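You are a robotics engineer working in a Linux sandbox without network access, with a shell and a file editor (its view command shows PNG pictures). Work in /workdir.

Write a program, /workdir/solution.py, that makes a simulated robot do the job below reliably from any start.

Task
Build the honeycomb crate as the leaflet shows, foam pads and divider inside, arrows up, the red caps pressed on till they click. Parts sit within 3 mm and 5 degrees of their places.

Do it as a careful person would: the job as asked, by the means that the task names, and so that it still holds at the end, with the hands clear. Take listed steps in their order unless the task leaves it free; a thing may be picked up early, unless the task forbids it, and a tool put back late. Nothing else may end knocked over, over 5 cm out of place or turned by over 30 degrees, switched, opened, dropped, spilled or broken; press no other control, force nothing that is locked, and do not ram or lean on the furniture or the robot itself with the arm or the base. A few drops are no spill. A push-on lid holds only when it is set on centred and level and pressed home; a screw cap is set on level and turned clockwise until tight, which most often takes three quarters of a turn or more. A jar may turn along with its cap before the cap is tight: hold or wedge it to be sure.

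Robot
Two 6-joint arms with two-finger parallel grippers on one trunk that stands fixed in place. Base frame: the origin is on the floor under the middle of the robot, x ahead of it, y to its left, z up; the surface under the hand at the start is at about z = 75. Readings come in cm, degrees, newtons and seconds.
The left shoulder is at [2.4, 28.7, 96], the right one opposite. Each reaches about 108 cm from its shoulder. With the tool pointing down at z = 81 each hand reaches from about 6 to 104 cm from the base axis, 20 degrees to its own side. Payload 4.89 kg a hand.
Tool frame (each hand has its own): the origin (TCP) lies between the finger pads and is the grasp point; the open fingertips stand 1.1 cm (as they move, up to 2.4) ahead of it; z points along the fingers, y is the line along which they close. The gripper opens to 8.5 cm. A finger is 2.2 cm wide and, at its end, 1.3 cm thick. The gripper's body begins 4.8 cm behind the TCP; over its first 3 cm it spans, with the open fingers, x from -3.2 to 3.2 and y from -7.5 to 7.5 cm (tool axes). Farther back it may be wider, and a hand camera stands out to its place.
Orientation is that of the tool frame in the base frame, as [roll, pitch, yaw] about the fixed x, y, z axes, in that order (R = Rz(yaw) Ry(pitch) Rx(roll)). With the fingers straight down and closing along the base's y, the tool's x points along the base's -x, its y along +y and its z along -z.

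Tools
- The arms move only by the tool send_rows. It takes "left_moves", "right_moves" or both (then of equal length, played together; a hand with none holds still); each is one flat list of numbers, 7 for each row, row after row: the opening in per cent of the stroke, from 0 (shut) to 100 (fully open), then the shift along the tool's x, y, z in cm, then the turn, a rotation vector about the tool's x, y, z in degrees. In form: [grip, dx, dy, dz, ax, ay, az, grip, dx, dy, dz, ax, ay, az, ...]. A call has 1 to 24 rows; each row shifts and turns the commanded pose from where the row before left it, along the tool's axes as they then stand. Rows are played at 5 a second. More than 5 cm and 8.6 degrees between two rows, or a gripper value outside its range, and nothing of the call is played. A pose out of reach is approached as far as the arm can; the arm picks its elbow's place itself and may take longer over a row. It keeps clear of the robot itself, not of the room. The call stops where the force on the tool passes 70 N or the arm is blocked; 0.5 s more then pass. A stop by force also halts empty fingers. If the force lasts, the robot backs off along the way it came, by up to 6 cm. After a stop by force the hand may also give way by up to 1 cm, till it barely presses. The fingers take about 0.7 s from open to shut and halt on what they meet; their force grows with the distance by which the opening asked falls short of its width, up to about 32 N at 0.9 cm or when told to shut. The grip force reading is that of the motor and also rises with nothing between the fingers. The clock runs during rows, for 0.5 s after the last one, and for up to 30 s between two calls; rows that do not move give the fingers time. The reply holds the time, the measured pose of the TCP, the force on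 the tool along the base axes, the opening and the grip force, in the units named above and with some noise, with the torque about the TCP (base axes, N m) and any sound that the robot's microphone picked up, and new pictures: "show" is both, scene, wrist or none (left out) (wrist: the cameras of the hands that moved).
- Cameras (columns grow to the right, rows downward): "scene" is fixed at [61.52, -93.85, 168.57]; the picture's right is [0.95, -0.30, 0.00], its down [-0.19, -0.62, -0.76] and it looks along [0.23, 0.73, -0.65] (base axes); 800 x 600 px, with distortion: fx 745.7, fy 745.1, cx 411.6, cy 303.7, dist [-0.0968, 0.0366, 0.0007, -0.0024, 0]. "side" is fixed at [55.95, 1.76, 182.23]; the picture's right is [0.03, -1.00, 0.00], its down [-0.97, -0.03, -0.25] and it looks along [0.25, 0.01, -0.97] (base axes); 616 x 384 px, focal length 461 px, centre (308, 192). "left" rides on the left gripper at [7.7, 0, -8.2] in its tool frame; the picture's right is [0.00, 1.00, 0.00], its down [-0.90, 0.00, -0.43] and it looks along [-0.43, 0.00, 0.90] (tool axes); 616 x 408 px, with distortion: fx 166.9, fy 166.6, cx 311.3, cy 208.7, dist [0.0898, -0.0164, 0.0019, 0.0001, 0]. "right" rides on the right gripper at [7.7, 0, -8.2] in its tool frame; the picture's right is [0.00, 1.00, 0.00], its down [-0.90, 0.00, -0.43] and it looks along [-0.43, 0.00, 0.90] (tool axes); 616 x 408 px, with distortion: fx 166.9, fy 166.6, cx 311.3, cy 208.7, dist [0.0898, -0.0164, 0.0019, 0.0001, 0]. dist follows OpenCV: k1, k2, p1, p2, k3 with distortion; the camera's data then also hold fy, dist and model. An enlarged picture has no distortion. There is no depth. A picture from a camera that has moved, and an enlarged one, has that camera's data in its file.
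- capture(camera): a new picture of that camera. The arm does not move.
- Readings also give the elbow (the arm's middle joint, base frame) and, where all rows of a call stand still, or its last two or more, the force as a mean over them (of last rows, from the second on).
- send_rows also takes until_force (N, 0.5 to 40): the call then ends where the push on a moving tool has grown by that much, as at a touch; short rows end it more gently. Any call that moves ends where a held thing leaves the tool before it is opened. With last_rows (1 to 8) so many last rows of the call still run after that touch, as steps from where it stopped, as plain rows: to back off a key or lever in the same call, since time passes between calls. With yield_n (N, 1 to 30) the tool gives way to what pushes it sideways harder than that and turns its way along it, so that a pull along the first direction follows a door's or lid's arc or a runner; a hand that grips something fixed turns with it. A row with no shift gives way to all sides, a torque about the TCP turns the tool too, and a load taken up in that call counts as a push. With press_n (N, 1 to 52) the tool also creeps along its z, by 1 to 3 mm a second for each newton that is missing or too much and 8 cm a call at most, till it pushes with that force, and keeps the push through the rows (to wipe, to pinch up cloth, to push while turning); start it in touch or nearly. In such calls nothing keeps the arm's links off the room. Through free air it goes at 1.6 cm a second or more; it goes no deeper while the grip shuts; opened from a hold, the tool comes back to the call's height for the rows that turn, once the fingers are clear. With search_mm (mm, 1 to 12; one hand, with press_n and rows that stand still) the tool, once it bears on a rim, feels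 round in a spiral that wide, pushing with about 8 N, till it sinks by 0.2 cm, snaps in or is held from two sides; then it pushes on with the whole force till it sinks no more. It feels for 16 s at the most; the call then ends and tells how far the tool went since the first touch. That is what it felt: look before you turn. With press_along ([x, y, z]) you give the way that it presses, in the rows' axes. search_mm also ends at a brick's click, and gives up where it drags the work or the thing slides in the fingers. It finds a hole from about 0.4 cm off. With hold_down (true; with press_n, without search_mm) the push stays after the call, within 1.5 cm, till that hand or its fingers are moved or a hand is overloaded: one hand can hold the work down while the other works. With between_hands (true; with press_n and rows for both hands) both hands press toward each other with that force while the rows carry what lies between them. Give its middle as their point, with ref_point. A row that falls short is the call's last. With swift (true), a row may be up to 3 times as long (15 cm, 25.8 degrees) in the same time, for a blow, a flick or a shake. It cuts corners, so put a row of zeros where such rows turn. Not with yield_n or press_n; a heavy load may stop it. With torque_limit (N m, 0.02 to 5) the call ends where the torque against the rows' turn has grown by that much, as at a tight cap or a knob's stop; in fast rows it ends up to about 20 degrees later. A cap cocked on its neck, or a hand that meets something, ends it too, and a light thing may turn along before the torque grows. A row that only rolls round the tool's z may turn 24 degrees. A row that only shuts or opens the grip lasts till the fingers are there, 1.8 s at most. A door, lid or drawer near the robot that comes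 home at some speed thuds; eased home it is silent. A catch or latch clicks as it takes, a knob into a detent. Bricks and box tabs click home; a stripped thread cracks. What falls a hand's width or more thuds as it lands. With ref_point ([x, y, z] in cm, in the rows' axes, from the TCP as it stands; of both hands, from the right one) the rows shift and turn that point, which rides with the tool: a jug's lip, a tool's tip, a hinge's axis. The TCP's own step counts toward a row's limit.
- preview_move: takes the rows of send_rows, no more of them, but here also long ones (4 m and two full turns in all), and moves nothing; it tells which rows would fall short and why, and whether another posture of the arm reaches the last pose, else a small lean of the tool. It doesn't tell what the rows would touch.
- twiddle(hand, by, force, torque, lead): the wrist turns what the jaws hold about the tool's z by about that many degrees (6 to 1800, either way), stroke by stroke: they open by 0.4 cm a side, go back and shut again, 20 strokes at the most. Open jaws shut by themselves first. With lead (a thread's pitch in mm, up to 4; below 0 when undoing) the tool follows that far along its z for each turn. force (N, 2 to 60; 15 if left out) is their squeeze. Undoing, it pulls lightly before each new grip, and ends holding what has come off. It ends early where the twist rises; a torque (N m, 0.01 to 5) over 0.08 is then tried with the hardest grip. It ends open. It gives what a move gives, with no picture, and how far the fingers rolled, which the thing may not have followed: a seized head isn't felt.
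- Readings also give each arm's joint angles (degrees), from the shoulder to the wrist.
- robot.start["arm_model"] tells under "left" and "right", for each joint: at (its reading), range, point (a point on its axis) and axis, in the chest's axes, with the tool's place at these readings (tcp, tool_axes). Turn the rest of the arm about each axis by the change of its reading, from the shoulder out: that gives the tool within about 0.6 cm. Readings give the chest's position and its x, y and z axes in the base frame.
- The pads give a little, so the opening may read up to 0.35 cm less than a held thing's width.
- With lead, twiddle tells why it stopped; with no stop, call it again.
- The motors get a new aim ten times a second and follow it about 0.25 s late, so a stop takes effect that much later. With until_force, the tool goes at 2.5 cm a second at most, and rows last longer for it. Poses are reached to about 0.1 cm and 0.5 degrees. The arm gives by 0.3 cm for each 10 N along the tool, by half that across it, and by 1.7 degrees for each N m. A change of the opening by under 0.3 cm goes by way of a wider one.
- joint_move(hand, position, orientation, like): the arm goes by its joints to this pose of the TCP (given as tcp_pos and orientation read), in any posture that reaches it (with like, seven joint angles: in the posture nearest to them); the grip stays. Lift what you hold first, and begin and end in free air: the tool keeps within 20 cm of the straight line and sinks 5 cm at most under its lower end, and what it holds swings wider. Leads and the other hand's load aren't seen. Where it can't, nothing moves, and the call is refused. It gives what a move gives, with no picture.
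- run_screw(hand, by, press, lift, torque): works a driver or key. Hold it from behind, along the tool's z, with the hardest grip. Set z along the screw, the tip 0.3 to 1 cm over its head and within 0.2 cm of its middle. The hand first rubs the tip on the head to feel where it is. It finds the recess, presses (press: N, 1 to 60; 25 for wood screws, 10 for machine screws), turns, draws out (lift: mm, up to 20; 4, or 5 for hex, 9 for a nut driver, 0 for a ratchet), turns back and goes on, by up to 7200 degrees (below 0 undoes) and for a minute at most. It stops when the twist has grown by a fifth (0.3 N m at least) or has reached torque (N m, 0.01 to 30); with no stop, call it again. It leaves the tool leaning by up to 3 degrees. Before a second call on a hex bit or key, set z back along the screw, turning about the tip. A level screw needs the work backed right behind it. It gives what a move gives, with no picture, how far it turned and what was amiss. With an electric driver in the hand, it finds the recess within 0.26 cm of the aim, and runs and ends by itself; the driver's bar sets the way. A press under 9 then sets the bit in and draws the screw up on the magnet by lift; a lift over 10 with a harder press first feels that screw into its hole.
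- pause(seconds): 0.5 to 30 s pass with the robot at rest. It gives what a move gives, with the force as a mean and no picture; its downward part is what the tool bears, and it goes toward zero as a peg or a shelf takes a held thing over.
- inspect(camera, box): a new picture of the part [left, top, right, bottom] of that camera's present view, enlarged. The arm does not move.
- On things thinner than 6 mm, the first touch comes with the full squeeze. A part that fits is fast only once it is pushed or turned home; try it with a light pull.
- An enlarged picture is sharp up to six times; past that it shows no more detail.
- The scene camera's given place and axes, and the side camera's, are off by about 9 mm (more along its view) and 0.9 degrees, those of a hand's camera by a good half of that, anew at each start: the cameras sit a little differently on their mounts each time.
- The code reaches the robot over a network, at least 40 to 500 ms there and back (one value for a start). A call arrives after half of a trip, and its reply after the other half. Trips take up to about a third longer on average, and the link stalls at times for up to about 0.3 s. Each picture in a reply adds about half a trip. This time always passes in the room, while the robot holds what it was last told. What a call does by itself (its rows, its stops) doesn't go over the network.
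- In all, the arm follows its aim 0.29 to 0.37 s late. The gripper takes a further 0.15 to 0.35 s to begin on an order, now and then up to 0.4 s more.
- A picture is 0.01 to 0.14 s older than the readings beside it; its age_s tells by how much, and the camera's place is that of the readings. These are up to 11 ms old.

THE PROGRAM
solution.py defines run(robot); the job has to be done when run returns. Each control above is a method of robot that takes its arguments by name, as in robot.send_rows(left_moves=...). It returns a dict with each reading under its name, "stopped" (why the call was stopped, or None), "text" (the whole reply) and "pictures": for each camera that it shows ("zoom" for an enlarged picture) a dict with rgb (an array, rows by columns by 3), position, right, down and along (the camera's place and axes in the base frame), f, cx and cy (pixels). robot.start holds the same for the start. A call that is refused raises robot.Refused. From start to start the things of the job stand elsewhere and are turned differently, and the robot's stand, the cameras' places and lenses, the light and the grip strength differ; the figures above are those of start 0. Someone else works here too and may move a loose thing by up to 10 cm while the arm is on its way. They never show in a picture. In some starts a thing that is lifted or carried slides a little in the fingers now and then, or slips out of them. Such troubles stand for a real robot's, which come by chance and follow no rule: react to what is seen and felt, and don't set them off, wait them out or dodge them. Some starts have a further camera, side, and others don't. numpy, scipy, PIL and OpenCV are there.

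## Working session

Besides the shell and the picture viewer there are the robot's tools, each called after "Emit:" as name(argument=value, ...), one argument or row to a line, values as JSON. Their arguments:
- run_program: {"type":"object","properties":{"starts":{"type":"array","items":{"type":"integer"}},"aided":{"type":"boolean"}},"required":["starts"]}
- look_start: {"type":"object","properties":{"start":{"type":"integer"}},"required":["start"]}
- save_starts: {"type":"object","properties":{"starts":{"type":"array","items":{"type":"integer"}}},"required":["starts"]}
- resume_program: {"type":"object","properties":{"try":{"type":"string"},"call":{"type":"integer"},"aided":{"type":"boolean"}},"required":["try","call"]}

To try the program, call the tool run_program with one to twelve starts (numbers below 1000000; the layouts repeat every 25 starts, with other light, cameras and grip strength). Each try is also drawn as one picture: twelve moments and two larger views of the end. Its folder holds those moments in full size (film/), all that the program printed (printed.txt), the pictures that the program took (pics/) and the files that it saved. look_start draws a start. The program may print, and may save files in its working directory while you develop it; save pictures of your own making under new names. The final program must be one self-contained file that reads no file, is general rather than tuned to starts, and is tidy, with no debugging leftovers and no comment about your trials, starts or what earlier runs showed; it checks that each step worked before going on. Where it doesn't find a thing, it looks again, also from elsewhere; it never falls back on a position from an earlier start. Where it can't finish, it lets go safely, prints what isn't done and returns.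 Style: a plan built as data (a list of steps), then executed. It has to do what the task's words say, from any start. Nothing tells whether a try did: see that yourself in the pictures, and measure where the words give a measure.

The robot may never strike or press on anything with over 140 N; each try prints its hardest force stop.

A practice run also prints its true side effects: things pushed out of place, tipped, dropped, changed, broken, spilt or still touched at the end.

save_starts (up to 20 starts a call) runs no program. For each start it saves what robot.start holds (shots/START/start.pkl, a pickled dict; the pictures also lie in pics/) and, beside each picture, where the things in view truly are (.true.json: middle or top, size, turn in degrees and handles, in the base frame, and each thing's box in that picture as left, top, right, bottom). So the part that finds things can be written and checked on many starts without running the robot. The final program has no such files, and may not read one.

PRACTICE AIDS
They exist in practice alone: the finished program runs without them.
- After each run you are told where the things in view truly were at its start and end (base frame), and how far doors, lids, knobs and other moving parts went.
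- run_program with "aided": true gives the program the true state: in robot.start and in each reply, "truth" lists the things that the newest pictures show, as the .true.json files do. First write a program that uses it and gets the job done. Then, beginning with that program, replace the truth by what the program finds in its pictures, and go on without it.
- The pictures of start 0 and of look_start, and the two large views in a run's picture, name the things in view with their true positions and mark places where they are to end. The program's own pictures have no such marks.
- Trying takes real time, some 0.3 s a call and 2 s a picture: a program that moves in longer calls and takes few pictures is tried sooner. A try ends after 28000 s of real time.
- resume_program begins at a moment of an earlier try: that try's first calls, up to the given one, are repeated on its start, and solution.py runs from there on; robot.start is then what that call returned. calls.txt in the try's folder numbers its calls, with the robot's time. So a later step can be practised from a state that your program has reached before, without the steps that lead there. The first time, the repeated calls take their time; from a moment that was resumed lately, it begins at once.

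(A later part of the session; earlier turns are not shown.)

```bash
cd /workdir; cat src/c_vision.py
```

```text
# ---------------------------------------------------------------- pictures

DIRECTIONS = 8              # edges are sorted by so many directions
COARSE = 4                  # pixels to a cell of the map of what is in the way


@dataclass
class Camera:
    """A hand camera: how it sits on its mount, and the colour that it gives to grey."""
    error: np.ndarray = field(default_factory=lambda: np.zeros(6))
    balance: np.ndarray = field(default_factory=lambda: np.ones(3, np.float32))

    def adapt(self, rgb):
        pixels = rgb.reshape(-1, 3).astype(np.float32)
        high, low = pixels.max(1), pixels.min(1)
        grey = np.median(pixels[(high > 50) & (high < 235) & (low > 0.68 * high)], axis=0)
        self.balance = grey.mean() / grey


class View:
    """An undistorted picture, with the pose of the hand that took it."""

    def __init__(self, picture, camera, tool, body):
        self.camera, self.tool, self.body = camera, tool, body
        self.rgb = picture['rgb'].astype(np.float32) * camera.balance / 255
        self.focal, self.centre = float(picture['f']), (float(picture['cx']), float(picture['cy']))
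        self.size = self.rgb.shape[1::-1]
        self.colours, self.distances = {}, {}

    @property
    def pose(self):
        return self.tool @ CAMERA @ twist(self.camera.error)

    def project(self, points, pose=None):
        local = apply(inv(self.pose if pose is None else pose), points)
        return local[:, :2] / np.maximum(local[:, 2:], 0.1) * self.focal + self.centre

    @cached_property
    def tones(self):
        return cv2.GaussianBlur(self.rgb, (0, 0), 0.8)

    @cached_property
    def slopes(self):
        eased = np.sqrt(self.tones + 0.01)
        return [cv2.Sobel(eased, cv2.CV_32F, *order) / 8 for order in ((1, 0), (0, 1))]

    @cached_property
    def faint(self):
        """The weakest slope that counts as an edge rather than as grain."""
        return max(0.004, 3.5 * float(np.percentile(np.hypot(*self.slopes).mean(2), 30)))

    def colour(self, name):
        if name not in self.colours:
            smooth = cv2.GaussianBlur(self.rgb, (0, 0), 1.0)
            hue, strength, value = cv2.split(cv2.cvtColor(smooth, cv2.COLOR_RGB2HSV))
            self.colours[name] = {
                'card': (hue > 13) & (hue < 56) & (strength > 0.3),
                'red': ((hue < 13) | (hue > 335)) & (strength > 0.4) & (value > 0.08),
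                'blue': (hue > 195) & (hue < 270) & (strength > 0.22),
                'pale': (strength < 0.55) & (value > 0.12)}[name]
        return self.colours[name]

    def edge_distances(self, colour):
        """For each direction, how far each pixel is from an edge that borders on the colour."""
        if colour not in self.distances:
            dx, dy = self.slopes
            channel = (dx ** 2 + dy ** 2).argmax(2)[..., None]
            dx, dy = (np.take_along_axis(d, channel, 2)[..., 0] for d in (dx, dy))
            scale = 100 / self.faint
            edges = cv2.Canny((dx * scale).astype(np.int16), (dy * scale).astype(np.int16),
                              100, 180, L2gradient=True) > 0
            edges &= cv2.dilate(self.colour(colour).astype(np.uint8), np.ones((7, 7))) > 0
            direction = np.arctan2(dx, -dy) * DIRECTIONS / math.pi
            maps = []
            for index in range(DIRECTIONS):
                off = np.abs((direction - index + DIRECTIONS / 2) % DIRECTIONS - DIRECTIONS / 2)
                maps.append(cv2.distanceTransform((~(edges & (off < 1))).astype(np.uint8),
                                                  cv2.DIST_L2, 5))
            self.distances[colour] = np.array(maps).clip(max=1000)
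        return self.distances[colour]

    def free_depth(self, others):
        """How far the camera sees, pixel by pixel, before the robot or the other boxes."""
        columns, rows = (math.ceil(length / COARSE) for length in self.size)
        pixels = (np.mgrid[:rows, :columns].reshape(2, -1).T[:, ::-1] + 0.5) * COARSE
        rays = np.c_[(pixels - self.centre) / self.focal, np.ones(len(pixels))]
        boxes = Boxes.join([self.body, *others]).at(inv(self.pose))
        depth = boxes.first_hits(np.zeros(3), rays).clip(max=1e4).reshape(rows, columns)
        depth = cv2.erode(depth.astype(np.float32), np.ones((3, 3)))
        depth = depth.repeat(COARSE, 0).repeat(COARSE, 1)[:self.size[1], :self.size[0]]
        return np.pad(depth[4:-4, 4:-4], 4, constant_values=-1)

    def nearest_edges(self, pixels, normals, reach):
        """The offset along each normal of the likeliest edge within reach, or nan."""
        steps = np.arange(-reach - 2, reach + 2.1, 0.5)
        profile = 0
        for aside in (-2, -1, 0, 1, 2):
            start = pixels + aside * normals[:, ::-1] * (1, -1)
            spots = (start[:, None] + normals[:, None] * steps[:, None]).astype(np.float32)
            profile = profile + cv2.remap(self.tones, spots, None, cv2.INTER_LINEAR,
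                                          borderMode=cv2.BORDER_REPLICATE) / 5
        slope = gaussian_filter1d(profile, 1.0, axis=1, order=1) ** 2
        slope = np.sqrt((slope / (profile.mean(1, keepdims=True) + 0.01)).mean(2))
        before, here, after = slope[:, :-2], slope[:, 1:-1], slope[:, 2:]
        peak = (here >= before) & (here > after) & (here > 0.6 * self.faint)
        peak &= np.abs(steps[1:-1]) <= reach
        merit = peak * np.sqrt(here) * np.exp(-(steps[1:-1] / reach) ** 2)
        best = np.arange(len(pixels)), merit.argmax(1)
        bend = np.minimum(before[best] - 2 * here[best] + after[best], -1e-9)
        offset = steps[1:-1][best[1]] + 0.25 * (before[best] - after[best]) / bend
        return np.where(peak[best], offset, np.nan)


# ---------------------------------------------------------------- fitting shapes to pictures

@dataclass
class Fit:
    shape: Shape
    pose: np.ndarray
    count: int              # points on edges that are in view
    edges: float            # share of these that the pictures show
    colour: float           # share of the surface in view that has the right colour

    def merit(self):
        """How much speaks for this pose; in doubt, a part is taken to be the right way up."""
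        upside_down = self.pose[2, 2] < -0.5
        return self.count * (self.edges - 0.55 + 0.3 * (self.colour - 0.7) - 0.03 * upside_down)

    def beats(self, other, margin):
        return self.merit() - other.merit() > margin * (self.count + other.count) / 2

    @property
    def good(self):
        return self.edges > 0.55 and self.colour > 0.45

    @property
    def likely(self):
        return self.good and self.edges > self.shape.proof[0] - 0.14

    @property
    def sure(self):
        return self.edges > self.shape.proof[0] and self.colour > self.shape.proof[1]


class Matcher:
    """Compares poses of one shape with some views, in which the other boxes may hide it."""

    def __init__(self, shape, views, others=()):
        self.shape, self.views = shape, views
        self.depths = [view.free_depth(others) for view in views]

    @staticmethod
    def turned(local, vectors):
        rows = local[:, :3, :3].swapaxes(0, 1).reshape(-1, 3)
        return (rows @ vectors.T.astype(np.float32)).reshape(3, len(local), len(vectors))

    def sight(self, view, free, local, points):
        """Pixel numbers, rays and visibility of the points, for each pose in the camera's frame."""
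        x, y, z = self.turned(local, points) + local[:, :3, 3].T[..., None]
        depth = np.maximum(z, 1)
        x, y = x / depth, y / depth
        u, v = ((slope * view.focal + (centre + 0.5)).clip(0, size - 1).astype(np.int32)
                for slope, centre, size in zip((x, y), view.centre, view.size))
        pixel = v * view.size[0] + u
        return pixel, (x, y, depth), (z > 1) & (depth < free.take(pixel) + 0.5)

    @staticmethod
    def facing(local, points, normals, margin=0.0):
        eyes = -np.einsum('nji,nj->ni', local[:, :3, :3], local[:, :3, 3])
        return eyes @ normals.T.astype(np.float32) > np.float32((points * normals).sum(1) + margin)

    def contours(self, local, some):
        shape = self.shape
        margin = 0.2 * np.linalg.norm(local[0, :3, 3]) * shape.drawn[some]
        left = self.facing(local, shape.points[some], shape.left[some], margin)
        right = self.facing(local, shape.points[some], shape.right[some], margin)
        return (left ^ right) | (left & right & shape.sharp[some])

    def colour_share(self, poses):
        shape, right, count = self.shape, 0.0, 2.0
        for view, free in zip(self.views, self.depths):
            local = (inv(view.pose) @ poses).astype(np.float32)
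            for colour, points, normals in shape.coats:
                pixel, _, seen = self.sight(view, free, local, points)
                seen &= self.facing(local, points, normals)
                right = right + (seen & view.colour(colour).take(pixel)).sum(1)
                count = count + seen.sum(1)
            if shape.halo is not None:
                blue = view.tones[..., 2]
                own = (seen * blue.take(pixel)).sum(1) / (seen.sum(1) + 1e-6)
                pixel, _, seen = self.sight(view, free, local, shape.halo)
                seen &= own[:, None] > 0
                right = right + (seen & (blue.take(pixel) < 0.85 * own[:, None])).sum(1)
                count = count + seen.sum(1)
        return right / count

    def edge_share(self, poses, tolerance, some):
        shape, near, count = self.shape, 0.0, 1e-6
        for view, free in zip(self.views, self.depths):
            local = (inv(view.pose) @ poses).astype(np.float32)
            pixel, (x, y, z), seen = self.sight(view, free, local, shape.points[some])
            contour = self.contours(local, some)
            seen &= contour
            dx, dy, dz = self.turned(local, shape.along[some])
            direction = np.rint(np.arctan2(dy - y * dz, dx - x * dz) * (DIRECTIONS / math.pi))
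            layer = direction.astype(np.int32) & (DIRECTIONS - 1)
            off = view.edge_distances(shape.colour).take(layer * free.size + pixel)
            near = near + (seen / (1 + (off / (1 + float(tolerance) * view.focal / z)) ** 2)).sum(1)
            count = count + 0.15 * contour.sum(1) + 0.85 * seen.sum(1)
        return near / count

    def rate(self, poses, tolerance, some=slice(400)):
        batches = np.array_split(poses, 1 + len(poses) // 300)
        return np.concatenate([self.edge_share(batch, tolerance, some)
                               + 0.5 * self.colour_share(batch) for batch in batches])

    def search(self, pose, pivot, spread, tries=1500):
        """The best rated pose within the spread of shifts and turns about the pivot frame."""
        spread = np.asarray(spread, float)
        grain = np.r_[1, 1, 1, np.full(3, 57 / self.shape.radius)] * (spread > 0)
        free = spread > 0
        first = np.clip((np.prod(spread[free] / grain[free]) / tries) ** (1 / free.sum()), 0.08, 1)

        def poses(steps):
            return pivot @ twist(steps) @ inv(pivot) @ pose

        flock = RANDOM.uniform(-1, 1, (tries, 6)) * spread
        flock[:tries // 5] *= RANDOM.uniform(0, 0.3, (tries // 5, 1))
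        for tolerance in np.geomspace(first, 0.03, 7):
            order = np.argsort(-self.rate(poses(flock), tolerance))
            flock = flock[order[:40]]
            a, b, c = (flock[RANDOM.integers(len(flock), size=240)] for _ in range(3))
            jitter = RANDOM.normal(size=a.shape) * RANDOM.uniform(0, 1, (240, 1)) * tolerance
            young = a + RANDOM.uniform(0, 0.7, (240, 1)) * (b - c) + jitter * grain
            flock = np.r_[flock, young.clip(-spread, spread)]
        return poses(flock[0])

    def matches(self, view, free, pose, reach):
        """The shape's points in view, the edges found for them and the normals of these."""
        shape = self.shape
        local = (inv(view.pose) @ pose)[None].astype(np.float32)
        seen = self.sight(view, free, local, shape.points)[2][0] & self.contours(local, ...)[0]
        seen[seen] = ~shape.hides(inv(local[0])[:3, 3], shape.points[seen])
        points = shape.points[seen]
        pixels = view.project(apply(pose, points))
        along = view.project(apply(pose, points + 0.05 * shape.along[seen])) - pixels
        normals = unit(along)[:, ::-1] * (1, -1)
        offsets = view.nearest_edges(pixels, normals, reach) if len(points) else np.zeros(0)
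        found = np.isfinite(offsets)
        edges = pixels + normals * offsets[:, None]
        return points[found], edges[found], normals[found], len(points)

    def all_matches(self, pose, reach):
        return [self.matches(view, free, pose, reach)
                for view, free in zip(self.views, self.depths)]

    def misfit(self, matches, pose, cameras=None):
        cameras = cameras or [view.pose for view in self.views]
        return np.concatenate([((view.project(apply(pose, points), camera) - edges) * normals
                                ).sum(1) for view, camera, (points, edges, normals, _)
                               in zip(self.views, cameras, matches)])

    def polish(self, pose, pivot, spread):
        """Moves the pose onto the nearest edges, to a fraction of a pixel."""
        spread = np.asarray(spread, float)
        basis = np.diag(spread)[spread > 0]

        def moved(amounts):
            return pivot @ twist(amounts @ basis) @ inv(pivot) @ pose

        amounts = np.zeros(len(basis))
        for reach in (4, 3, 2):
            matches = self.all_matches(moved(amounts), reach)
            amounts = least_squares(lambda a: np.r_[self.misfit(matches, moved(a)), a], amounts,
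                                    loss='cauchy', f_scale=reach / 3, max_nfev=8).x
        return self.judge(moved(amounts))

    def judge(self, pose):
        matches = self.all_matches(pose, 2)
        close = np.abs(self.misfit(matches, pose)) < 1.6
        count = 4 + sum(match[3] for match in matches)
        return Fit(self.shape, pose, count, close.sum() / count,
                   float(self.colour_share(pose[None])[0]))

    def fit(self, pose, spread, pivot=None, tries=1500):
        """The pose near the given one that the views show; by default it turns on the spot."""
        if pivot is None:
            pivot = shift(*apply(pose, self.shape.middle))
        return self.polish(self.search(pose, pivot, spread, tries), pivot, spread)

    def shortlist(self, seeds, tolerance, count):
        """The most promising of many poses, the best first."""
        share = np.concatenate([self.colour_share(batch)
                                for batch in np.array_split(seeds, 1 + len(seeds) // 1000)])
        seeds = seeds[np.argsort(-share)[:min(30000, (share > 0.45).sum())]]
        return seeds[np.argsort(-self.rate(seeds, tolerance, slice(120)))[:count]]

    def breed(self, seeds):
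        """Lets each of many rough poses climb toward a better one; the best come first."""
        grain = np.r_[1, 1, 1, np.full(3, 57 / self.shape.radius)]
        middle = shift(*self.shape.middle)
        for tolerance in (0.7, 0.55, 0.4, 0.3, 0.22, 0.16) if len(seeds) else ():
            steps = RANDOM.normal(size=(len(seeds), 12, 6)) * grain * tolerance
            steps[:, 0] = 0
            young = seeds[:, None] @ middle @ twist(steps) @ inv(middle)
            rates = self.rate(young.reshape(-1, 4, 4), tolerance, slice(160)).reshape(-1, 12)
            order = np.argsort(-rates.max(1))[:max(100, len(seeds) // 2)]
            seeds = young[order, rates.argmax(1)[order]]
        return seeds

    def discover(self, seeds, spread, count):
        """Fits from the first seeds that lie well apart and from look-alikes, the best first."""
        fits = []
        while len(seeds) and len(fits) < count:
            fits.append(self.fit(seeds[0], spread, tries=500))
            apart = self.shape.distances(seeds, seeds[0]) > max(spread[:2])
            seeds = seeds[apart & (self.shape.distances(seeds, fits[-1].pose) > 1.2)]
        best = max(fits, key=Fit.merit, default=None)
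        if best and best.good:
            fits += self.look_alikes(best.pose)
        return sorted(fits, key=Fit.merit, reverse=True)

    def look_alikes(self, pose):
        """Fits of the poses that share most of their edges with the given one."""
        shape = self.shape
        if shape is POST:
            return [self.fit(other, (0.4, 0.4, 0, 0, 0, 6), pose, 300)
                    for other in pose @ spun(4)[1:]]
        fits = []
        if shape in (PAD, *BOARDS):
            fits += [self.fit(pose, (5, 0.2, 0, 0, 0, 2), pose, 500)]
        if shape in (CAP, LONG_WALL, SHORT_WALL):
            fits += [self.judge(shape.tipped(pose, 180))]
        return fits


def calibrate(camera, views, base):
    """Finds how the camera sits on its hand from views of the base; returns the base's fit."""
    matchers = [Matcher(BASE, [view]) for view in views]
    fits = [matcher.fit(base, (2.5, 2.5, 2.5, 0, 0, 3), tries=3000) for matcher in matchers]
    fits = [matcher.polish(fit.pose, base, (1, 1, 1, 1, 1, 1))
            for matcher, fit in zip(matchers, fits)]
    matches = [matcher.all_matches(fit.pose, 2)[0] for matcher, fit in zip(matchers, fits)]
    together = Matcher(BASE, views)

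    def placed(values):
        return base @ twist([*values[6:9], 0, 0, values[9]])

    def misfit(values):
        cameras = [view.tool @ CAMERA @ twist(values[:6]) for view in views]
        return np.r_[together.misfit(matches, placed(values), cameras), 0.2 * values[:6]]

    values = np.r_[camera.error, np.zeros(4)]
    for reach in (6, 3, 2, 2):
        values = least_squares(misfit, values, loss='cauchy', f_scale=reach / 2).x
        camera.error = values[:6]
        together = Matcher(BASE, views)
        matches = together.all_matches(placed(values), max(2, reach / 2))
    return together.judge(placed(values))
```

```bash
cd /workdir; cat src/d_hands.py src/e_grips.py
```

```text
# ---------------------------------------------------------------- the hands

WIDE = 8.5                  # the gripper's full opening
NARROWEST = 22.0            # an enlarged picture takes in at least this much of the scene


@dataclass(eq=False)
class Thing:
    shape: Shape
    pose: np.ndarray        # where it is, or was last known to be
    home: np.ndarray        # where it was at the start
    state: str = 'loose'    # loose, held, lost or built
    place: np.ndarray = None    # on the base, once it has been chosen for one
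    pressed: bool = False   # it has clicked, or has been pushed home

    @property
    def boxes(self):
        return self.shape.solids.at(self.pose)

    @property
    def middle(self):
        return apply(self.pose, self.shape.middle)


@dataclass
class Load:
    """A thing in the fingers, and its pose in the tool's frame."""
    thing: Thing
    hold: np.ndarray
    width: float            # between the fingers
    release: float          # their opening as they let go


class Link:
    """The line to the robot: keeps the last readings and what was heard."""

    def __init__(self, robot):
        self.robot, self.readings, self.clicks = robot, robot.start, 0

    def play(self, side, rows, **guards):
        moves = {f'{side}_moves': [float(value) for row in rows for value in row]}
        self.readings = self.robot.send_rows(**moves, **guards)
        sounds = [line for line in self.readings['text'].splitlines() if line.startswith('heard')]
        self.clicks += any(word in line for line in sounds for word in ('snap', 'click'))
        return self.readings['stopped']


class Hand:
    """One arm: what it can reach, the room that it takes, and its moves."""

    def __init__(self, link, side):
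        self.link, self.side, self.sign = link, side, 1 if side == 'left' else -1
        self.camera, self.lens, self.load = Camera(), link.readings['pictures'][side], None
        self.camera.adapt(self.lens['rgb'])
        self.aim, self.grip = self.pose, min(self.opening, WIDE)
        model = link.readings['arm_model'][side]
        points, axes = np.array(model['point']), unit(np.array(model['axis']))
        self.shoulder = points[0] + link.readings['chest position']
        self.upper_arm = np.linalg.norm(np.cross(points[3] - points[1], axes[1]))
        self.forearm = np.linalg.norm(np.cross(points[4] - points[3], axes[1]))
        self.offset = (points[5] - points[0]) @ axes[1]
        self.wrist = abs((points[6] - points[5]) @ axes[5])
        self.length = abs((model['tcp'] - points[5]) @ axes[6])

    @property
    def pose(self):
        pose = shift(*self.link.readings[f'{self.side}_tcp_pos'])
        angles = self.link.readings[f'{self.side}_orientation']
        pose[:3, :3] = Rotation.from_euler('xyz', angles, degrees=True).as_matrix()
        return pose

    @property
    def opening(self):
        return self.link.readings[f'{self.side}_width']

    @property
    def force(self):
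        return np.array(self.link.readings[f'{self.side}_ft_force'])

    def knuckles(self, poses):
        """The frames where the first two wrist axes cross: x along the second, y the first."""
        wrist = poses[:, :3, 3] - self.length * poses[:, :3, 2]
        x, y, _ = (wrist - self.shoulder).T
        bearing = np.arctan2(y, x) - np.arcsin(self.offset / np.maximum(np.hypot(x, y), 20))
        across = np.c_[-np.sin(bearing), np.cos(bearing), 0 * x]
        out = unit(np.cross(poses[:, :3, 2], across))
        frames = np.tile(np.eye(4), (len(poses), 1, 1))
        frames[:, :3] = np.stack([out, across, np.cross(out, across), wrist - self.wrist * out], 2)
        return frames

    def rolls(self, poses):
        out = self.knuckles(poses)[:, :3, 0]
        return np.degrees(np.arctan2((poses[:, :3, 1] * out).sum(1),
                                     -(poses[:, :3, 0] * out).sum(1)))

    def slack(self, poses):
        """How much reach is left at each pose; negative where the arm cannot take it."""
        knuckles = self.knuckles(poses)
        span = np.linalg.norm(np.cross(knuckles[:, :3, 3] - self.shoulder, knuckles[:, :3, 1]),
                              axis=1)
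        sideways = np.abs((poses[:, :3, 2] * knuckles[:, :3, 1]).sum(1))
        allowed = (np.abs(self.rolls(poses)) < 166) & (sideways < 0.87) & (span > 25)
        return np.where(allowed, self.upper_arm + self.forearm - 0.5 - span, -9.0)

    def body(self, poses, opening):
        """The boxes of the gripper, the wrist and the forearm at each pose."""
        knuckles = self.knuckles(poses)
        across = knuckles[:, :3, 1]
        joint = knuckles[:, :3, 3] - self.offset * across
        span = np.linalg.norm(joint - self.shoulder, axis=1, keepdims=True)
        back = (self.shoulder - joint) / span
        cosine = ((span ** 2 + self.forearm ** 2 - self.upper_arm ** 2)
                  / (2 * span * self.forearm)).clip(-1, 1)
        to_elbow = cosine * back + np.sqrt(1 - cosine ** 2) * np.cross(across, back)
        forearms = knuckles.copy()
        forearms[:, :3] = np.stack([to_elbow, across, np.cross(to_elbow, across), joint], 2)
        housings = Boxes.spanning((-6, 10, -4, 4, -4, 4), (-4, 4, 0, 19 * self.sign, -4, 4))
        return Boxes.join([gripper_boxes(opening).at(poses), housings.at(knuckles),
                           Boxes.spanning((0, self.forearm + 5, -5, 5, -5, 5)).at(forearms)])

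    def boxes_at(self, pose, opening):
        body = self.body(pose[None], opening)
        return Boxes(body.frames[0], body.half)

    @property
    def boxes(self):
        return self.boxes_at(self.pose, self.opening)

    def play(self, rows, **guards):
        """Plays the rows; tells whether they were cut short. Notices a load that is lost."""
        stopped = None
        for first in range(0, len(rows), 24):
            stopped = self.link.play(self.side, rows[first:first + 24], **guards)
            if stopped:
                self.aim = self.pose
                break
        if self.load and (self.opening < 0.6 * self.load.width or 'left the' in (stopped or '')):
            thing = self.load.thing
            thing.state, thing.pose, self.load = 'lost', self.pose @ self.load.hold, None
            raise Trouble(f'the {thing.shape.name} slipped out of the fingers')
        return bool(stopped)

    def move(self, *waypoints, step=3.0, **guards):
        """Goes straight from waypoint to waypoint; tells whether the move was cut short."""
        self.aim[:3, 3] = self.pose[:3, 3]
        grip, rows = min(100, 100 * self.grip / WIDE), []
        for waypoint in waypoints:
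            rows += [[grip, 0, 0, 0, 0, 0, 0]] if rows else []
            for pose in between(self.aim, waypoint, step, 7.0):
                change, self.aim = inv(self.aim) @ pose, pose
                rows.append([grip, *change[:3, 3], *rotation_vector(change)])
        return self.play(rows, **guards)

    def feel(self, *waypoints, force=6):
        """A slow move that ends at a touch; tells whether it did."""
        return self.move(*waypoints, step=0.5, until_force=force)

    def settle(self, goal, point=(0, 0, 0)):
        """Creeps on till the given point of the tool is where the goal puts it."""
        for _ in range(5):
            error = apply(goal, point) - apply(self.pose, point)
            if (np.abs(error) < (0.07, 0.07, 0.12)).all():
                break
            nudged = goal.copy()
            nudged[:3, 3] = self.pose[:3, 3] + error
            if self.feel(nudged):
                break

    def set_grip(self, opening):
        self.grip = opening
        self.play([[min(100, 100 * opening / WIDE), 0, 0, 0, 0, 0, 0]])

    def picture(self, points, body):
        """An enlarged view of the points, or of all that the camera sees if there are none."""
        size = np.array(self.lens['rgb'].shape[1::-1])
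        low, high = np.zeros(2), size
        local = apply(inv(self.pose @ CAMERA @ twist(self.camera.error)), points)
        local = local[local[:, 2] > 1]
        if len(local):
            slopes = (local[:, :2] / local[:, 2:]).clip(-2, 2)
            squared = (slopes ** 2).sum(1, keepdims=True).clip(max=4)
            k1, k2 = self.lens['dist'][:2]
            pixels = slopes * (1 + k1 * squared + k2 * squared ** 2) * self.lens['f']
            pixels += self.lens['cx'], self.lens['cy']
            least = size / size[0] * NARROWEST * self.lens['f'] / local[:, 2].mean()
            span = np.minimum(np.maximum(np.ptp(pixels, axis=0) + 12, least), size)
            low = ((pixels.min(0) + pixels.max(0) - span) / 2).clip(0, size - span)
            high = low + span
        reply = self.link.robot.inspect(camera=self.side, box=[int(v) for v in (*low, *high)])
        return View(reply['pictures']['zoom'], self.camera, self.pose, body)


# ---------------------------------------------------------------- ways to hold the parts

@dataclass
class Grips:
    """Ways to hold a kind of part across one of its widths."""
    width: float            # between the fingers
    opening: float          # of the fingers around it
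    release: float          # of the fingers as they let go
    tools: np.ndarray       # the tool's poses in the part's frame
    costs: np.ndarray       # how poor each of them is


def grips(shape, width, opening, sites, sides=(0, 180), tilts=range(-20, 61, 5), release=None):
    """Each site is a frame to close on, how far the fingertips pass it, and a cost."""
    fan = twist([[0, 0, 0, 0, 180 - tilt, 0] for tilt in tilts])
    tools = np.concatenate([site @ turn(z=side) @ fan @ shift(z=depth - fingertip(width))
                            for site, depth, _ in sites for side in sides])
    costs = np.repeat([cost for _, _, cost in sites], len(sides) * len(fan))
    fits = gripper_boxes(opening).at(tools).gaps(shape.solids) > 0.1
    return Grips(width, opening, release or opening, tools[fits], costs[fits])


def pad_grips():
    sites = [(shift(x, 0, z) @ turn(x=roll), 0, 0.1 * abs(x) + 0.05 * abs(roll) + z)
             for x in (0, 2.5, -2.5, 5, -5) for z in (1.0, 1.2, 1.4)
             for roll in (0, 6, -6, 12, -12)]
    return [grips(PAD, 4.8, 6.6, sites, tilts=range(-25, 46, 5), release=5.5)]


def post_grips():
    """Across two of its flat sides, or, for one that lies on its flanges, across their tips."""
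    square_on = [(turn(z=side) @ shift(0, 0.55, z), depth, 0.15 * (8.2 - z) + 1.8 - depth)
                 for side in (0, -90)
                 for z, depth in ((8.2, 1.8), (7.0, 1.8), (5.5, 1.8), (8.2, 0.5), (5.5, 0.5))]
    diagonal = [(turn(z=-45) @ shift(0, 0.88, z) @ turn(z=90), 0.6, 2.0) for z in (8.2, 6, 4)]
    return [grips(POST, 3.1, 4.8, square_on, tilts=range(-130, 131, 5)),
            grips(POST, 4.15, 5.8, diagonal, tilts=range(-130, 131, 10))]


def board_grips(shape):
    """At the upper edge, or, to turn the board over, at any other."""
    length, _, height = shape.size
    upper = [(shift(x, 0, height - depth), 0, 0.15 * abs(x) + 0.8 * (2.8 - depth))
             for x in (0, 1.2, -1.2, 2.4, -2.4, 3.6, -3.6, 5, -5)
             for depth in (2.8, 2.4, 2.0, 1.6, 1.2)]
    others = [(shift(z=height / 2) @ turn(y=angle) @ shift(share * along, 0, out / 2 - depth),
               0, 2 + 0.8 * (2.4 - depth))
              for angle, along, out in ((90, height, length), (-90, height, length),
                                        (180, length, height), (0, length, height))
              for share in (0, 0.2, -0.2, 0.4, -0.4) for depth in (2.4, 1.3)]
    return [grips(shape, 1.0, 2.0, upper),
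            grips(shape, 1.0, 2.4, others, tilts=range(-70, 71, 10), release=2.0)]


def lid_grips():
    sites = [(shift(x, 0, z), 0, 0.25 * abs(x) + 0.5 * z)
             for x in (0, 2, -2, 4, -4) for z in (2.1, 2.6)]
    return [grips(LID, 4.0, 6.2, sites)]


def cap_grips():
    """From above, or, for one that has fallen over, from any side."""
    above = [(shift(z=1.0), depth, 2 * (0.7 - depth))
             for depth in (0.7, 0.55, 0.4, 0.25, 0.1, -0.05)]
    aslant = [(shift(z=0.9), depth, 2.5 - depth) for depth in (0.8, 0.4, 0.0)]
    tilts = [sign * tilt for sign in (1, -1) for tilt in range(30, 166, 15)]
    return [grips(CAP, 2.8, 4.6, above, range(0, 360, 15), range(-10, 51, 5)),
            grips(CAP, 2.8, 4.6, aslant, range(0, 360, 15), tilts)]


GRIPS = {PAD: pad_grips(), POST: post_grips(), LID: lid_grips(), CAP: cap_grips(),
         **{shape: board_grips(shape) for shape in BOARDS}}


def raised(tools, heights):
    """The tool poses moved in the most upward way in which the fingers slide off a part."""
    closing, ahead = tools[..., :3, 1], tools[..., :3, 2]
    way = unit(UP - closing * closing[..., 2:] - ahead * np.abs(closing[..., 2:]))
    tools = tools.copy()
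    tools[..., :3, 3] += way * np.asarray(heights)[..., None]
    return tools


def hovering(tool, thing):
    """The tool's pose raised till the fingertips are clear of the part."""
    tools = raised(np.tile(tool, (30, 1, 1)), np.arange(30) / 2)
    tips = Boxes.spanning((-1.1, 1.1, -1, 1, -2, 2.4)).at(tools)
    return tools[np.argmax(np.r_[tips.gaps(thing.boxes)[:-1] > 1.9, True])]


def viewpoint(point, azimuth, tilt, distance, above=18):
    """The tool pose whose camera has the point that many degrees above its axis."""
    tool = leaning(azimuth, tilt)
    return shift(*(point - apply(tool @ CAMERA @ turn(x=above), (0, 0, distance)))) @ tool
```

```bash
cd /workdir; cat src/f_cell.py
```

```text
# ---------------------------------------------------------------- the work cell: ways and looks

BENCH_GUESS = 75.0
TALLEST = 14.0              # no part on the bench stands higher
ROOM_ON_THE_LEFT = 53.0     # from the base to the room's wall
ROOM_BEHIND = 28.0          # from the base to where the leaflets may stand


def around(point, radius, height=0.0):
    """Points that outline a round region."""
    return np.array(barrel((radius, -height / 2), (radius, height / 2), sides=8)) + point


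class Passage:
    """The room that one hand has for a move, with or without a load."""

    def __init__(self, hand, obstacles, openings, load=None):
        self.hand, self.obstacles, self.openings, self.load = hand, obstacles, set(openings), load

    def gaps(self, poses):
        """The distance from all obstacles at each pose; far below zero out of reach."""
        bodies = [self.hand.body(poses, opening) for opening in self.openings]
        if self.load:
            bodies.append(self.load.thing.shape.solids.at(poses @ self.load.hold))
        gaps = np.min([body.gaps(self.obstacles) for body in bodies], axis=0)
        return np.where(self.hand.slack(poses) > -0.4, gaps, -99.0)

    def least_gap(self, waypoints):
        legs = [between(a, b, 1.5, 4.0) for a, b in zip(waypoints, waypoints[1:])]
        poses = np.concatenate([waypoints[:1], *legs])
        return self.gaps(poses).min() if self.hand.slack(poses).min() > -0.4 else -99.0

    def freed(self, pose):
        """The pose lifted till the load is out of its guides."""
        poses = lifted(np.arange(3, 14, 0.5)) @ pose
        return poses[np.argmax(self.gaps(poses) > 0.6)]

    def column(self, pose):
        """Poses above one, drawn back where reach runs out, to which the way is straight."""
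        poses = lifted(np.arange(0, 30, 1.5)) @ pose
        lack = (0.8 - self.hand.slack(poses)).clip(0, 8)
        back = unit((self.hand.shoulder - pose[:3, 3]) * (1, 1, 0))
        poses[:, :3, 3] += np.outer(1.2 * (lack - lack[0]).clip(0), back)
        gaps = self.gaps(poses)
        tight = min(0.2, gaps[0] - 0.3)
        passable = np.cumprod(gaps >= tight).astype(bool)
        for index in np.nonzero(passable & (lack > 0))[0]:
            passable[index] = self.least_gap([pose, poses[index]]) >= tight
        return [(pose, gap) for pose, gap in zip(poses[passable], gaps[passable]) if gap > 0.4]

    def crossing(self, a, b):
        """The straight way between two poses, on which the wrist does not wind past its stop."""
        middle = midway(a, b)
        first, half, last = self.hand.rolls(np.array([a, middle, b]))
        return [a, b] if abs(first - last) < 160 else [
            a, middle @ turn(z=(first + last) / 2 - half), b]

    def detour(self, a, b):
        middle = (a[:3, 3] + b[:3, 3]) / 2 + RANDOM.uniform((-22, -12, -3), (3, 12, 14))
        azimuth = heading(middle - self.hand.shoulder) + RANDOM.uniform(-60, 60)
        return [a, shift(*middle) @ leaning(azimuth, RANDOM.uniform(0, 35)), b]

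    def route(self, start, goal):
        """Waypoints that lead up and over to above the goal: low, short and well clear of all."""
        wanted = 2.2 + (0.12 * self.load.thing.shape.radius if self.load else 0)

        def cost(waypoints, gap):
            points = np.array(waypoints)[:, :3, 3]
            length = np.linalg.norm(np.diff(points, axis=0), axis=1).sum()
            return length + 2 * points[:, 2].mean() + 15 * max(0, wanted - gap)

        pairs = [([a, b], min(gap_a, gap_b)) for (a, gap_a), (b, gap_b)
                 in itertools.product(self.column(start), self.column(goal))]
        pairs.sort(key=lambda pair: cost(*pair))
        best, lowest = None, np.inf
        for ends, gap in pairs:
            if cost(ends, gap) >= lowest:
                break
            waypoints = self.crossing(*ends)
            gap = self.least_gap(waypoints)
            if gap > 0.4 and cost(ends, gap) < lowest:
                best, lowest = waypoints, cost(ends, gap)
        for index in RANDOM.integers(len(pairs), size=150) if pairs and best is None else ():
            waypoints = self.detour(*pairs[index][0])
            gap = self.least_gap(waypoints)
            if gap > 0.4 and cost(waypoints, gap) < lowest:
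                best, lowest = waypoints, cost(waypoints, gap)
        if best is None:
            raise Trouble(f'there is no free way for the {self.hand.side} hand')
        return best


class Cell:
    """What is known of the bench, and how the hands get about over it and look at it."""

    def __init__(self, robot):
        self.link = Link(robot)
        self.hands = [Hand(self.link, side) for side in ('left', 'right')]
        self.base, self.things, self.fixtures = None, [], []
        self.bench = BENCH_GUESS

    def other(self, hand):
        return self.hands[hand is self.hands[0]]

    def nearer_hand(self, point):
        return min(self.hands, key=lambda hand: np.linalg.norm(hand.shoulder - point))

    def solids(self, *without):
        things = [thing for thing in [self.base, *self.things] if thing and thing not in without]
        return self.fixtures + [thing.boxes for thing in things
                                if thing.state in ('loose', 'built')]

    def room(self):
        """The bench, the wall, and all space that a part not yet found may take."""
        lost = [thing for thing in self.things if thing.state == 'lost']
        charted = self.fixtures and not lost
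        spans = [(30, 200, -150, 150, 0, self.bench + (0 if charted else TALLEST))]
        for thing in lost:
            x, y, z = thing.middle
            spans += [(x - 12, x + 12, y - 12, y + 12, 0,
                       min(z + thing.shape.size[2] / 2, self.bench + 22))]
        if self.base:
            spans += [(-50, 200, self.base.pose[1, 3] + ROOM_ON_THE_LEFT, 150, 0, 200)]
        return Boxes.spanning(*spans)

    @property
    def leaflets(self):
        foot = shift(self.base.pose[0, 3] + ROOM_BEHIND, self.base.pose[1, 3], self.bench)
        return Boxes.spanning((0, 30, -90, 28, 0, 40)).at(foot @ turn(y=20))

    def passage(self, hand, *openings):
        obstacles = Boxes.join([self.room(), self.other(hand).boxes, *self.solids()])
        return Passage(hand, obstacles, [round(hand.opening, 1), *openings], hand.load)

    def prospect(self, hand, thing, openings, load=None):
        """The room that a hand will have to work on a thing, while the other hand watches."""
        watcher = self.other(hand)
        obstacles = [self.room(), watcher.boxes_at(self.lookout(watcher), WIDE)]
        return Passage(hand, Boxes.join(obstacles + self.solids(thing)), openings, load)

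    def over_base(self, point):
        return (np.abs(apply(inv(self.base.pose), point)[:2]) < BASE.size[:2] / 2).all()

    def travel(self, hand, goal, opening=WIDE):
        """Takes the hand to a pose; empty fingers take the opening on the way."""
        opening = hand.grip if hand.load else opening
        if max(difference(hand.pose, goal)) < 0.7 and hand.grip == opening:
            return
        waypoints = self.passage(hand, *[] if hand.load else [opening]).route(hand.pose, goal)
        hand.grip = opening
        if hand.move(*waypoints):
            raise Trouble(f'the {hand.side} hand was stopped on its way')
        if difference(waypoints[-1], goal)[0] > 0.1 and hand.feel(goal, force=10):
            hand.feel(shift(z=1.5) @ hand.pose, force=20)

    def park(self, hand):
        self.travel(hand, shift(52, 32 * hand.sign, self.bench + 33) @ leaning(0, 0))

    def lookout(self, hand):
        """A pose well back on the hand's own side, with its camera on the crate."""
        crate = apply(self.base.home, (0, 0, WALL_HEIGHT))
        return viewpoint(crate, -45 * hand.sign, 35, 46, above=3)

    def watch(self, hand):
        self.travel(hand, self.lookout(hand))

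    def picture(self, hand, points):
        return hand.picture(points, Boxes.join([arm.boxes for arm in self.hands]))

    def look(self, point, radius, count, *without):
        """Views of a region from sides that differ as much as reach and the way of sight allow."""
        hand = self.nearer_hand(point)
        self.watch(self.other(hand))
        near = max(19.0, 1.6 * radius)
        poses = np.array([viewpoint(point, azimuth, tilt, distance)
                          for azimuth in range(-120, 121, 20) for tilt in (0, 12, 24, 36, 46)
                          for distance in (near, near + 6, near + 13)])
        room = self.passage(hand, WIDE).gaps(poses), hand.body(poses, WIDE).gaps(self.leaflets)
        poses = poses[np.min([*room, hand.slack(poses)], axis=0) > 2.5]
        eyes = (poses @ CAMERA)[:, :3, 3]
        rays = unit(eyes - point)
        spots = around(point + UP, radius / 2)[::2]
        solids = Boxes.join(self.solids(*without))
        merit = np.array([(solids.first_hits(eye, spots - eye) > 1).mean() for eye in eyes])
        merit += rays[:, 2] - 0.012 * np.linalg.norm(eyes - point, axis=1)
        merit += RANDOM.uniform(0, 0.05, len(eyes))
        novelty, views = np.full(len(eyes), 0.55), []
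        for _ in range(min(count + 3, len(poses))):
            best = np.argmax(merit + novelty)
            novelty = np.minimum(novelty, np.linalg.norm(rays - rays[best], axis=1))
            merit[best] = -9
            try:
                self.travel(hand, poses[best])
            except Trouble:
                continue
            views.append(self.picture(hand, around(point, radius, min(radius, 12))))
            if len(views) == count:
                return views
        raise Trouble('there is no place to look from')


# ---------------------------------------------------------------- finding the parts

STATIONS = [(10, 30), (17, 3), (-2, -28), (13, -27), (22, 30), (0, 22), (6, -20), (5, -38)]


def resting(shape, centre, extent, floor, step):
    """Poses of a shape that stands on the floor, on a grid around the centre."""
    xs, ys = (np.arange(-half, half + step, step) for half in extent)
    count = 1 if shape is CAP else round(6.3 * shape.radius / shape.turns / step / 1.3)
    count = 12 if shape is POST else count
    yaws = np.arange(count) * 360 / shape.turns / count
    x, y, yaw = (grid.ravel() for grid in np.meshgrid(xs + centre[0], ys + centre[1], yaws))
    return twist(np.c_[x, y, 0 * x + floor, 0 * x, 0 * x, yaw]).astype(np.float32)


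class Finder(Cell):
    """Finds the base and the parts, at the start and whenever one has gone astray."""

    def find_base(self):
        """Finds the base, and calibrates both cameras on it."""
        for hand in self.hands:
            self.park(hand)
        for ahead, aside, hand in itertools.product((72, 55), (8, 30), self.hands):
            spot = np.array([ahead, aside * hand.sign, self.bench])
            self.travel(hand, viewpoint(spot, 0, 12, 40))
            view = self.picture(hand, np.zeros((0, 3)))
            seeds = resting(BASE, spot, (25, 40), self.bench + DECK_HEIGHT, 1.5)
            matcher = Matcher(BASE, [view])
            fits = matcher.discover(matcher.shortlist(seeds, 0.7, 500), (2, 2, 2, 0, 0, 8), 4)
            if fits and fits[0].sure:
                break
            self.park(hand)
        else:
            raise Trouble('the base is not to be seen')
        found = [fits[0].pose @ turn(z=180 * (fits[0].pose[1, 0] < 0))]
        for hand in (hand, self.other(hand)):
            found.append(self.calibrate_on(hand, found[-1]))
            self.park(hand)
        if difference(*found[1:])[0] > 0.3:
            raise Trouble('the two cameras do not agree on where the base is')
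        pose = midway(*found[1:])
        self.base, self.bench = Thing(BASE, pose, pose, 'built'), pose[2, 3] - DECK_HEIGHT

    def calibrate_on(self, hand, base):
        stations = [(0, 25, 24, 20, 0), (-75, 28, 24, 20, 9), (-95, 0, 24, 20, -9),
                    (-30, -12, 27, 20, 0), (0, 3, 22, 30, 12), (75, 0, 24, 20, 0),
                    (60, 18, 25, 20, -8), (-45, 35, 50, -5, 0)]
        deck = apply(base, block(-14, 14, -10.7, 10.7, -1, 1))
        views = []
        for azimuth, tilt, distance, above, aside in stations:
            pose = viewpoint(base[:3, 3], azimuth * hand.sign, tilt, distance, above)
            try:
                self.travel(hand, pose @ shift(y=aside * hand.sign))
            except Trouble:
                continue
            views.append(self.picture(hand, deck))
        fit = calibrate(hand.camera, views, base) if len(views) > 4 else None
        if not fit or fit.edges < 0.7:
            raise Trouble(f'the {hand.side} camera cannot be calibrated on the base')
        return fit.pose

    def vacant(self, shape, poses):
        """At which of the poses the shape would not take the room of a known part."""
        known = [thing.shape.core.at(thing.pose) for thing in [self.base, *self.things]
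                 if thing.state in ('loose', 'built')]
        return shape.core.at(poses).gaps(Boxes.join(known), far=0.0) > -0.4

    def spot(self, shape, views, centre):
        """Yields fits of parts of a shape, not yet known, that stand upright around the centre."""
        held_up = shape is POST or shape in BOARDS
        step = {LID: 1.5, PAD: 1.2, POST: 0.9}.get(shape, 0.7)
        spread = (step * 1.3, step * 1.3, 0, 0, 0, {CAP: 0, POST: 25}.get(shape, 8))
        seeds = resting(shape, centre, (17, 15), self.bench + held_up * HOLDER_HEIGHT, step)
        seeds = Matcher(shape, views, self.solids()).shortlist(seeds, step / 2, 4000)
        while len(seeds):
            matcher = Matcher(shape, views, self.solids())
            seeds = matcher.shortlist(seeds[self.vacant(shape, seeds)], step / 2, 4000)
            fits = [fit for fit in matcher.discover(seeds, spread, 4)
                    if fit.good and self.vacant(shape, fit.pose)[0]]
            if not fits:
                return
            yield fits[0]

    def stations(self):
        """Points to look at, which together cover the bench on both sides of the base."""
        return [self.base.pose[:3, 3] + (x, y, 2 - DECK_HEIGHT) for x, y in STATIONS]

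    def scrutinise(self, fit):
        """The fit again, from closer views of its own."""
        shape = fit.shape
        views = self.look(apply(fit.pose, shape.middle), shape.radius + 3, 3)
        matcher = Matcher(shape, views, self.solids())
        swing = min(30, 50 / shape.radius)
        fits = [matcher.fit(fit.pose, (0.8, 0.8, 0, 0, 0, swing / 2)),
                matcher.fit(fit.pose, (0.8, 0.8, 0.8, swing, swing, swing), tries=3000)]
        fit = fits[int(fits[1].beats(fits[0], 0.04))]
        return max([fit, *matcher.look_alikes(fit.pose)], key=Fit.merit)

    def find_parts(self, needed):
        """Looks over the bench till all the needed parts are found."""
        def missing(shape):
            return needed.count(shape) - sum(thing.shape is shape for thing in self.things)

        for point in self.stations() * 2:
            if not any(map(missing, needed)):
                break
            views = self.look(point, 18, 4)
            for shape in (LID, PAD, CAP, POST, LONG_WALL, DIVIDER, SHORT_WALL):
                if shape is SHORT_WALL and missing(LONG_WALL) + missing(DIVIDER):
                    continue
                for fit in itertools.islice(self.spot(shape, views, point), missing(shape)):
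                    fit = fit if fit.sure or not fit.likely else self.scrutinise(fit)
                    if not fit.sure:
                        break
                    self.things.append(Thing(shape, fit.pose, shape.upright(fit.pose)))
        lacking = sorted({shape.name for shape in needed if missing(shape)})
        if lacking:
            raise Trouble(f'not found on the bench: {", ".join(lacking)}')
        self.add_fixtures()

    def add_fixtures(self):
        """Notes the holder and the rack, which lie under the posts and the boards."""
        for thing in self.things:
            if thing.shape is POST:
                spans = (-3, 3, -3, 3, -HOLDER_HEIGHT, 0), (-0.5, 0.5, -0.5, 0.5, 0, PEG_HEIGHT)
            elif thing.shape in BOARDS:
                spans = [(-11, 11, -2, 2, -HOLDER_HEIGHT, 0)]
                spans += [(-9, 9, 0.7 * side, 1.2 * side, 0, RAIL_HEIGHT) for side in (1, -1)]
            else:
                continue
            self.fixtures.append(Boxes.spanning(*spans).at(thing.home))

    def strewn(self, shape, centre, count):
        """Random poses in which a part may have come down on what stands around the centre."""
        cells = np.mgrid[-80:80, -80:80].reshape(2, -1).T * 0.5
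        eye = np.r_[centre[:2], 1e4]
        rays = np.c_[cells, np.full(len(cells), self.bench - eye[2])]
        depth = Boxes.join(self.solids()).first_hits(eye, rays).clip(max=1)
        relief = (eye[2] + depth * rays[:, 2]).reshape(160, 160).astype(np.float32)
        sides = twist([[0, 0, 0, x, y, 0] for x, y in
                       ((0, 0), (0, 0), (180, 0), (90, 0), (-90, 0), (0, 90), (0, -90))])
        points = np.r_[shape.points[:50], shape.coats[0][1][:24]] - shape.middle
        batches = []
        for _ in range(count // 10000):
            tilt = unit(RANDOM.normal(size=(10000, 2))) * 60 * RANDOM.uniform(size=(10000, 1)) ** 2
            spot = RANDOM.uniform(-1, 1, (10000, 6)) * (17, 17, 0, 0, 0, 180)
            poses = twist(spot) @ twist(np.pad(tilt, ((0, 0), (3, 1))))
            poses = (poses @ sides[RANDOM.integers(len(sides), size=10000)]).astype(np.float32)
            x, y, z = Matcher.turned(poses, points) + poses[:, :3, 3].T[..., None]
            lifts = np.sort(relief[(2 * x + 80).astype(int), (2 * y + 80).astype(int)] - z)
            poses[:, 2, 3] = lifts[np.arange(10000), -RANDOM.choice((1, 2, 6), 10000)]
            batches.append(shift(*centre[:2]) @ poses @ shift(*-shape.middle))
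        return np.concatenate(batches).astype(np.float32)

    def trace(self, shape, views, centre, hints):
        """The fit of a part, not yet known, that lies in any way around the centre; or None."""
        matcher = Matcher(shape, views, self.solids())
        swing = min(30, 70 / shape.radius)
        fits = [matcher.fit(hint, (1, 1, 1, swing, swing, swing)) for hint in hints]
        if not any(fit.sure and self.vacant(shape, fit.pose)[0] for fit in fits):
            seeds = matcher.shortlist(self.strewn(shape, centre, 300000), 0.7, 3000)
            seeds = matcher.breed(seeds[self.vacant(shape, seeds)])
            fits += matcher.discover(seeds, (1, 1, 1, swing, swing, swing), 6)
            fits += itertools.islice(self.spot(shape, views, centre), 1)
        fits = [fit for fit in fits if fit.good and self.vacant(shape, fit.pose)[0]]
        return max(fits, key=Fit.merit, default=None)

    def audit(self, views):
        """Notes which of the loose parts in view are no longer where they were."""
        for thing in self.things:
            matcher = thing.state == 'loose' and Matcher(thing.shape, views, self.solids(thing))
            fit = matcher and matcher.judge(thing.pose)
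            if fit and fit.count > 150 and fit.edges < 0.5:
                if matcher.fit(thing.pose, (0.4, 0.4, 0.2, 2, 2, 2)).edges < 0.55:
                    thing.state = 'lost'

    def relocate(self, thing):
        """Looks for a part that has been moved or dropped, first where it was last."""
        shape, last = thing.shape, np.r_[thing.middle[:2], self.bench + 2]
        below = Boxes.join(self.solids()).first_hits(last + 40 * UP, -UP[None])[0]
        last[2] += max(0, 42 - below)
        hints = [thing.pose] + ([] if thing.place is None else [self.base.pose @ thing.place])
        stations = sorted(self.stations(), key=lambda point: np.linalg.norm(point - last))
        for point in [last, *stations[:5]]:
            views = self.look(point, 16, 4)
            fit = self.trace(shape, views, point, hints)
            fit = fit and fit.likely and self.scrutinise(fit)
            if fit and fit.sure:
                thing.pose = shape.upright(fit.pose) if shape in (PAD, DIVIDER) else fit.pose
                thing.state = 'loose'
                return self.audit(views)
        raise Trouble(f'the {shape.name} is not to be found', 4)
```

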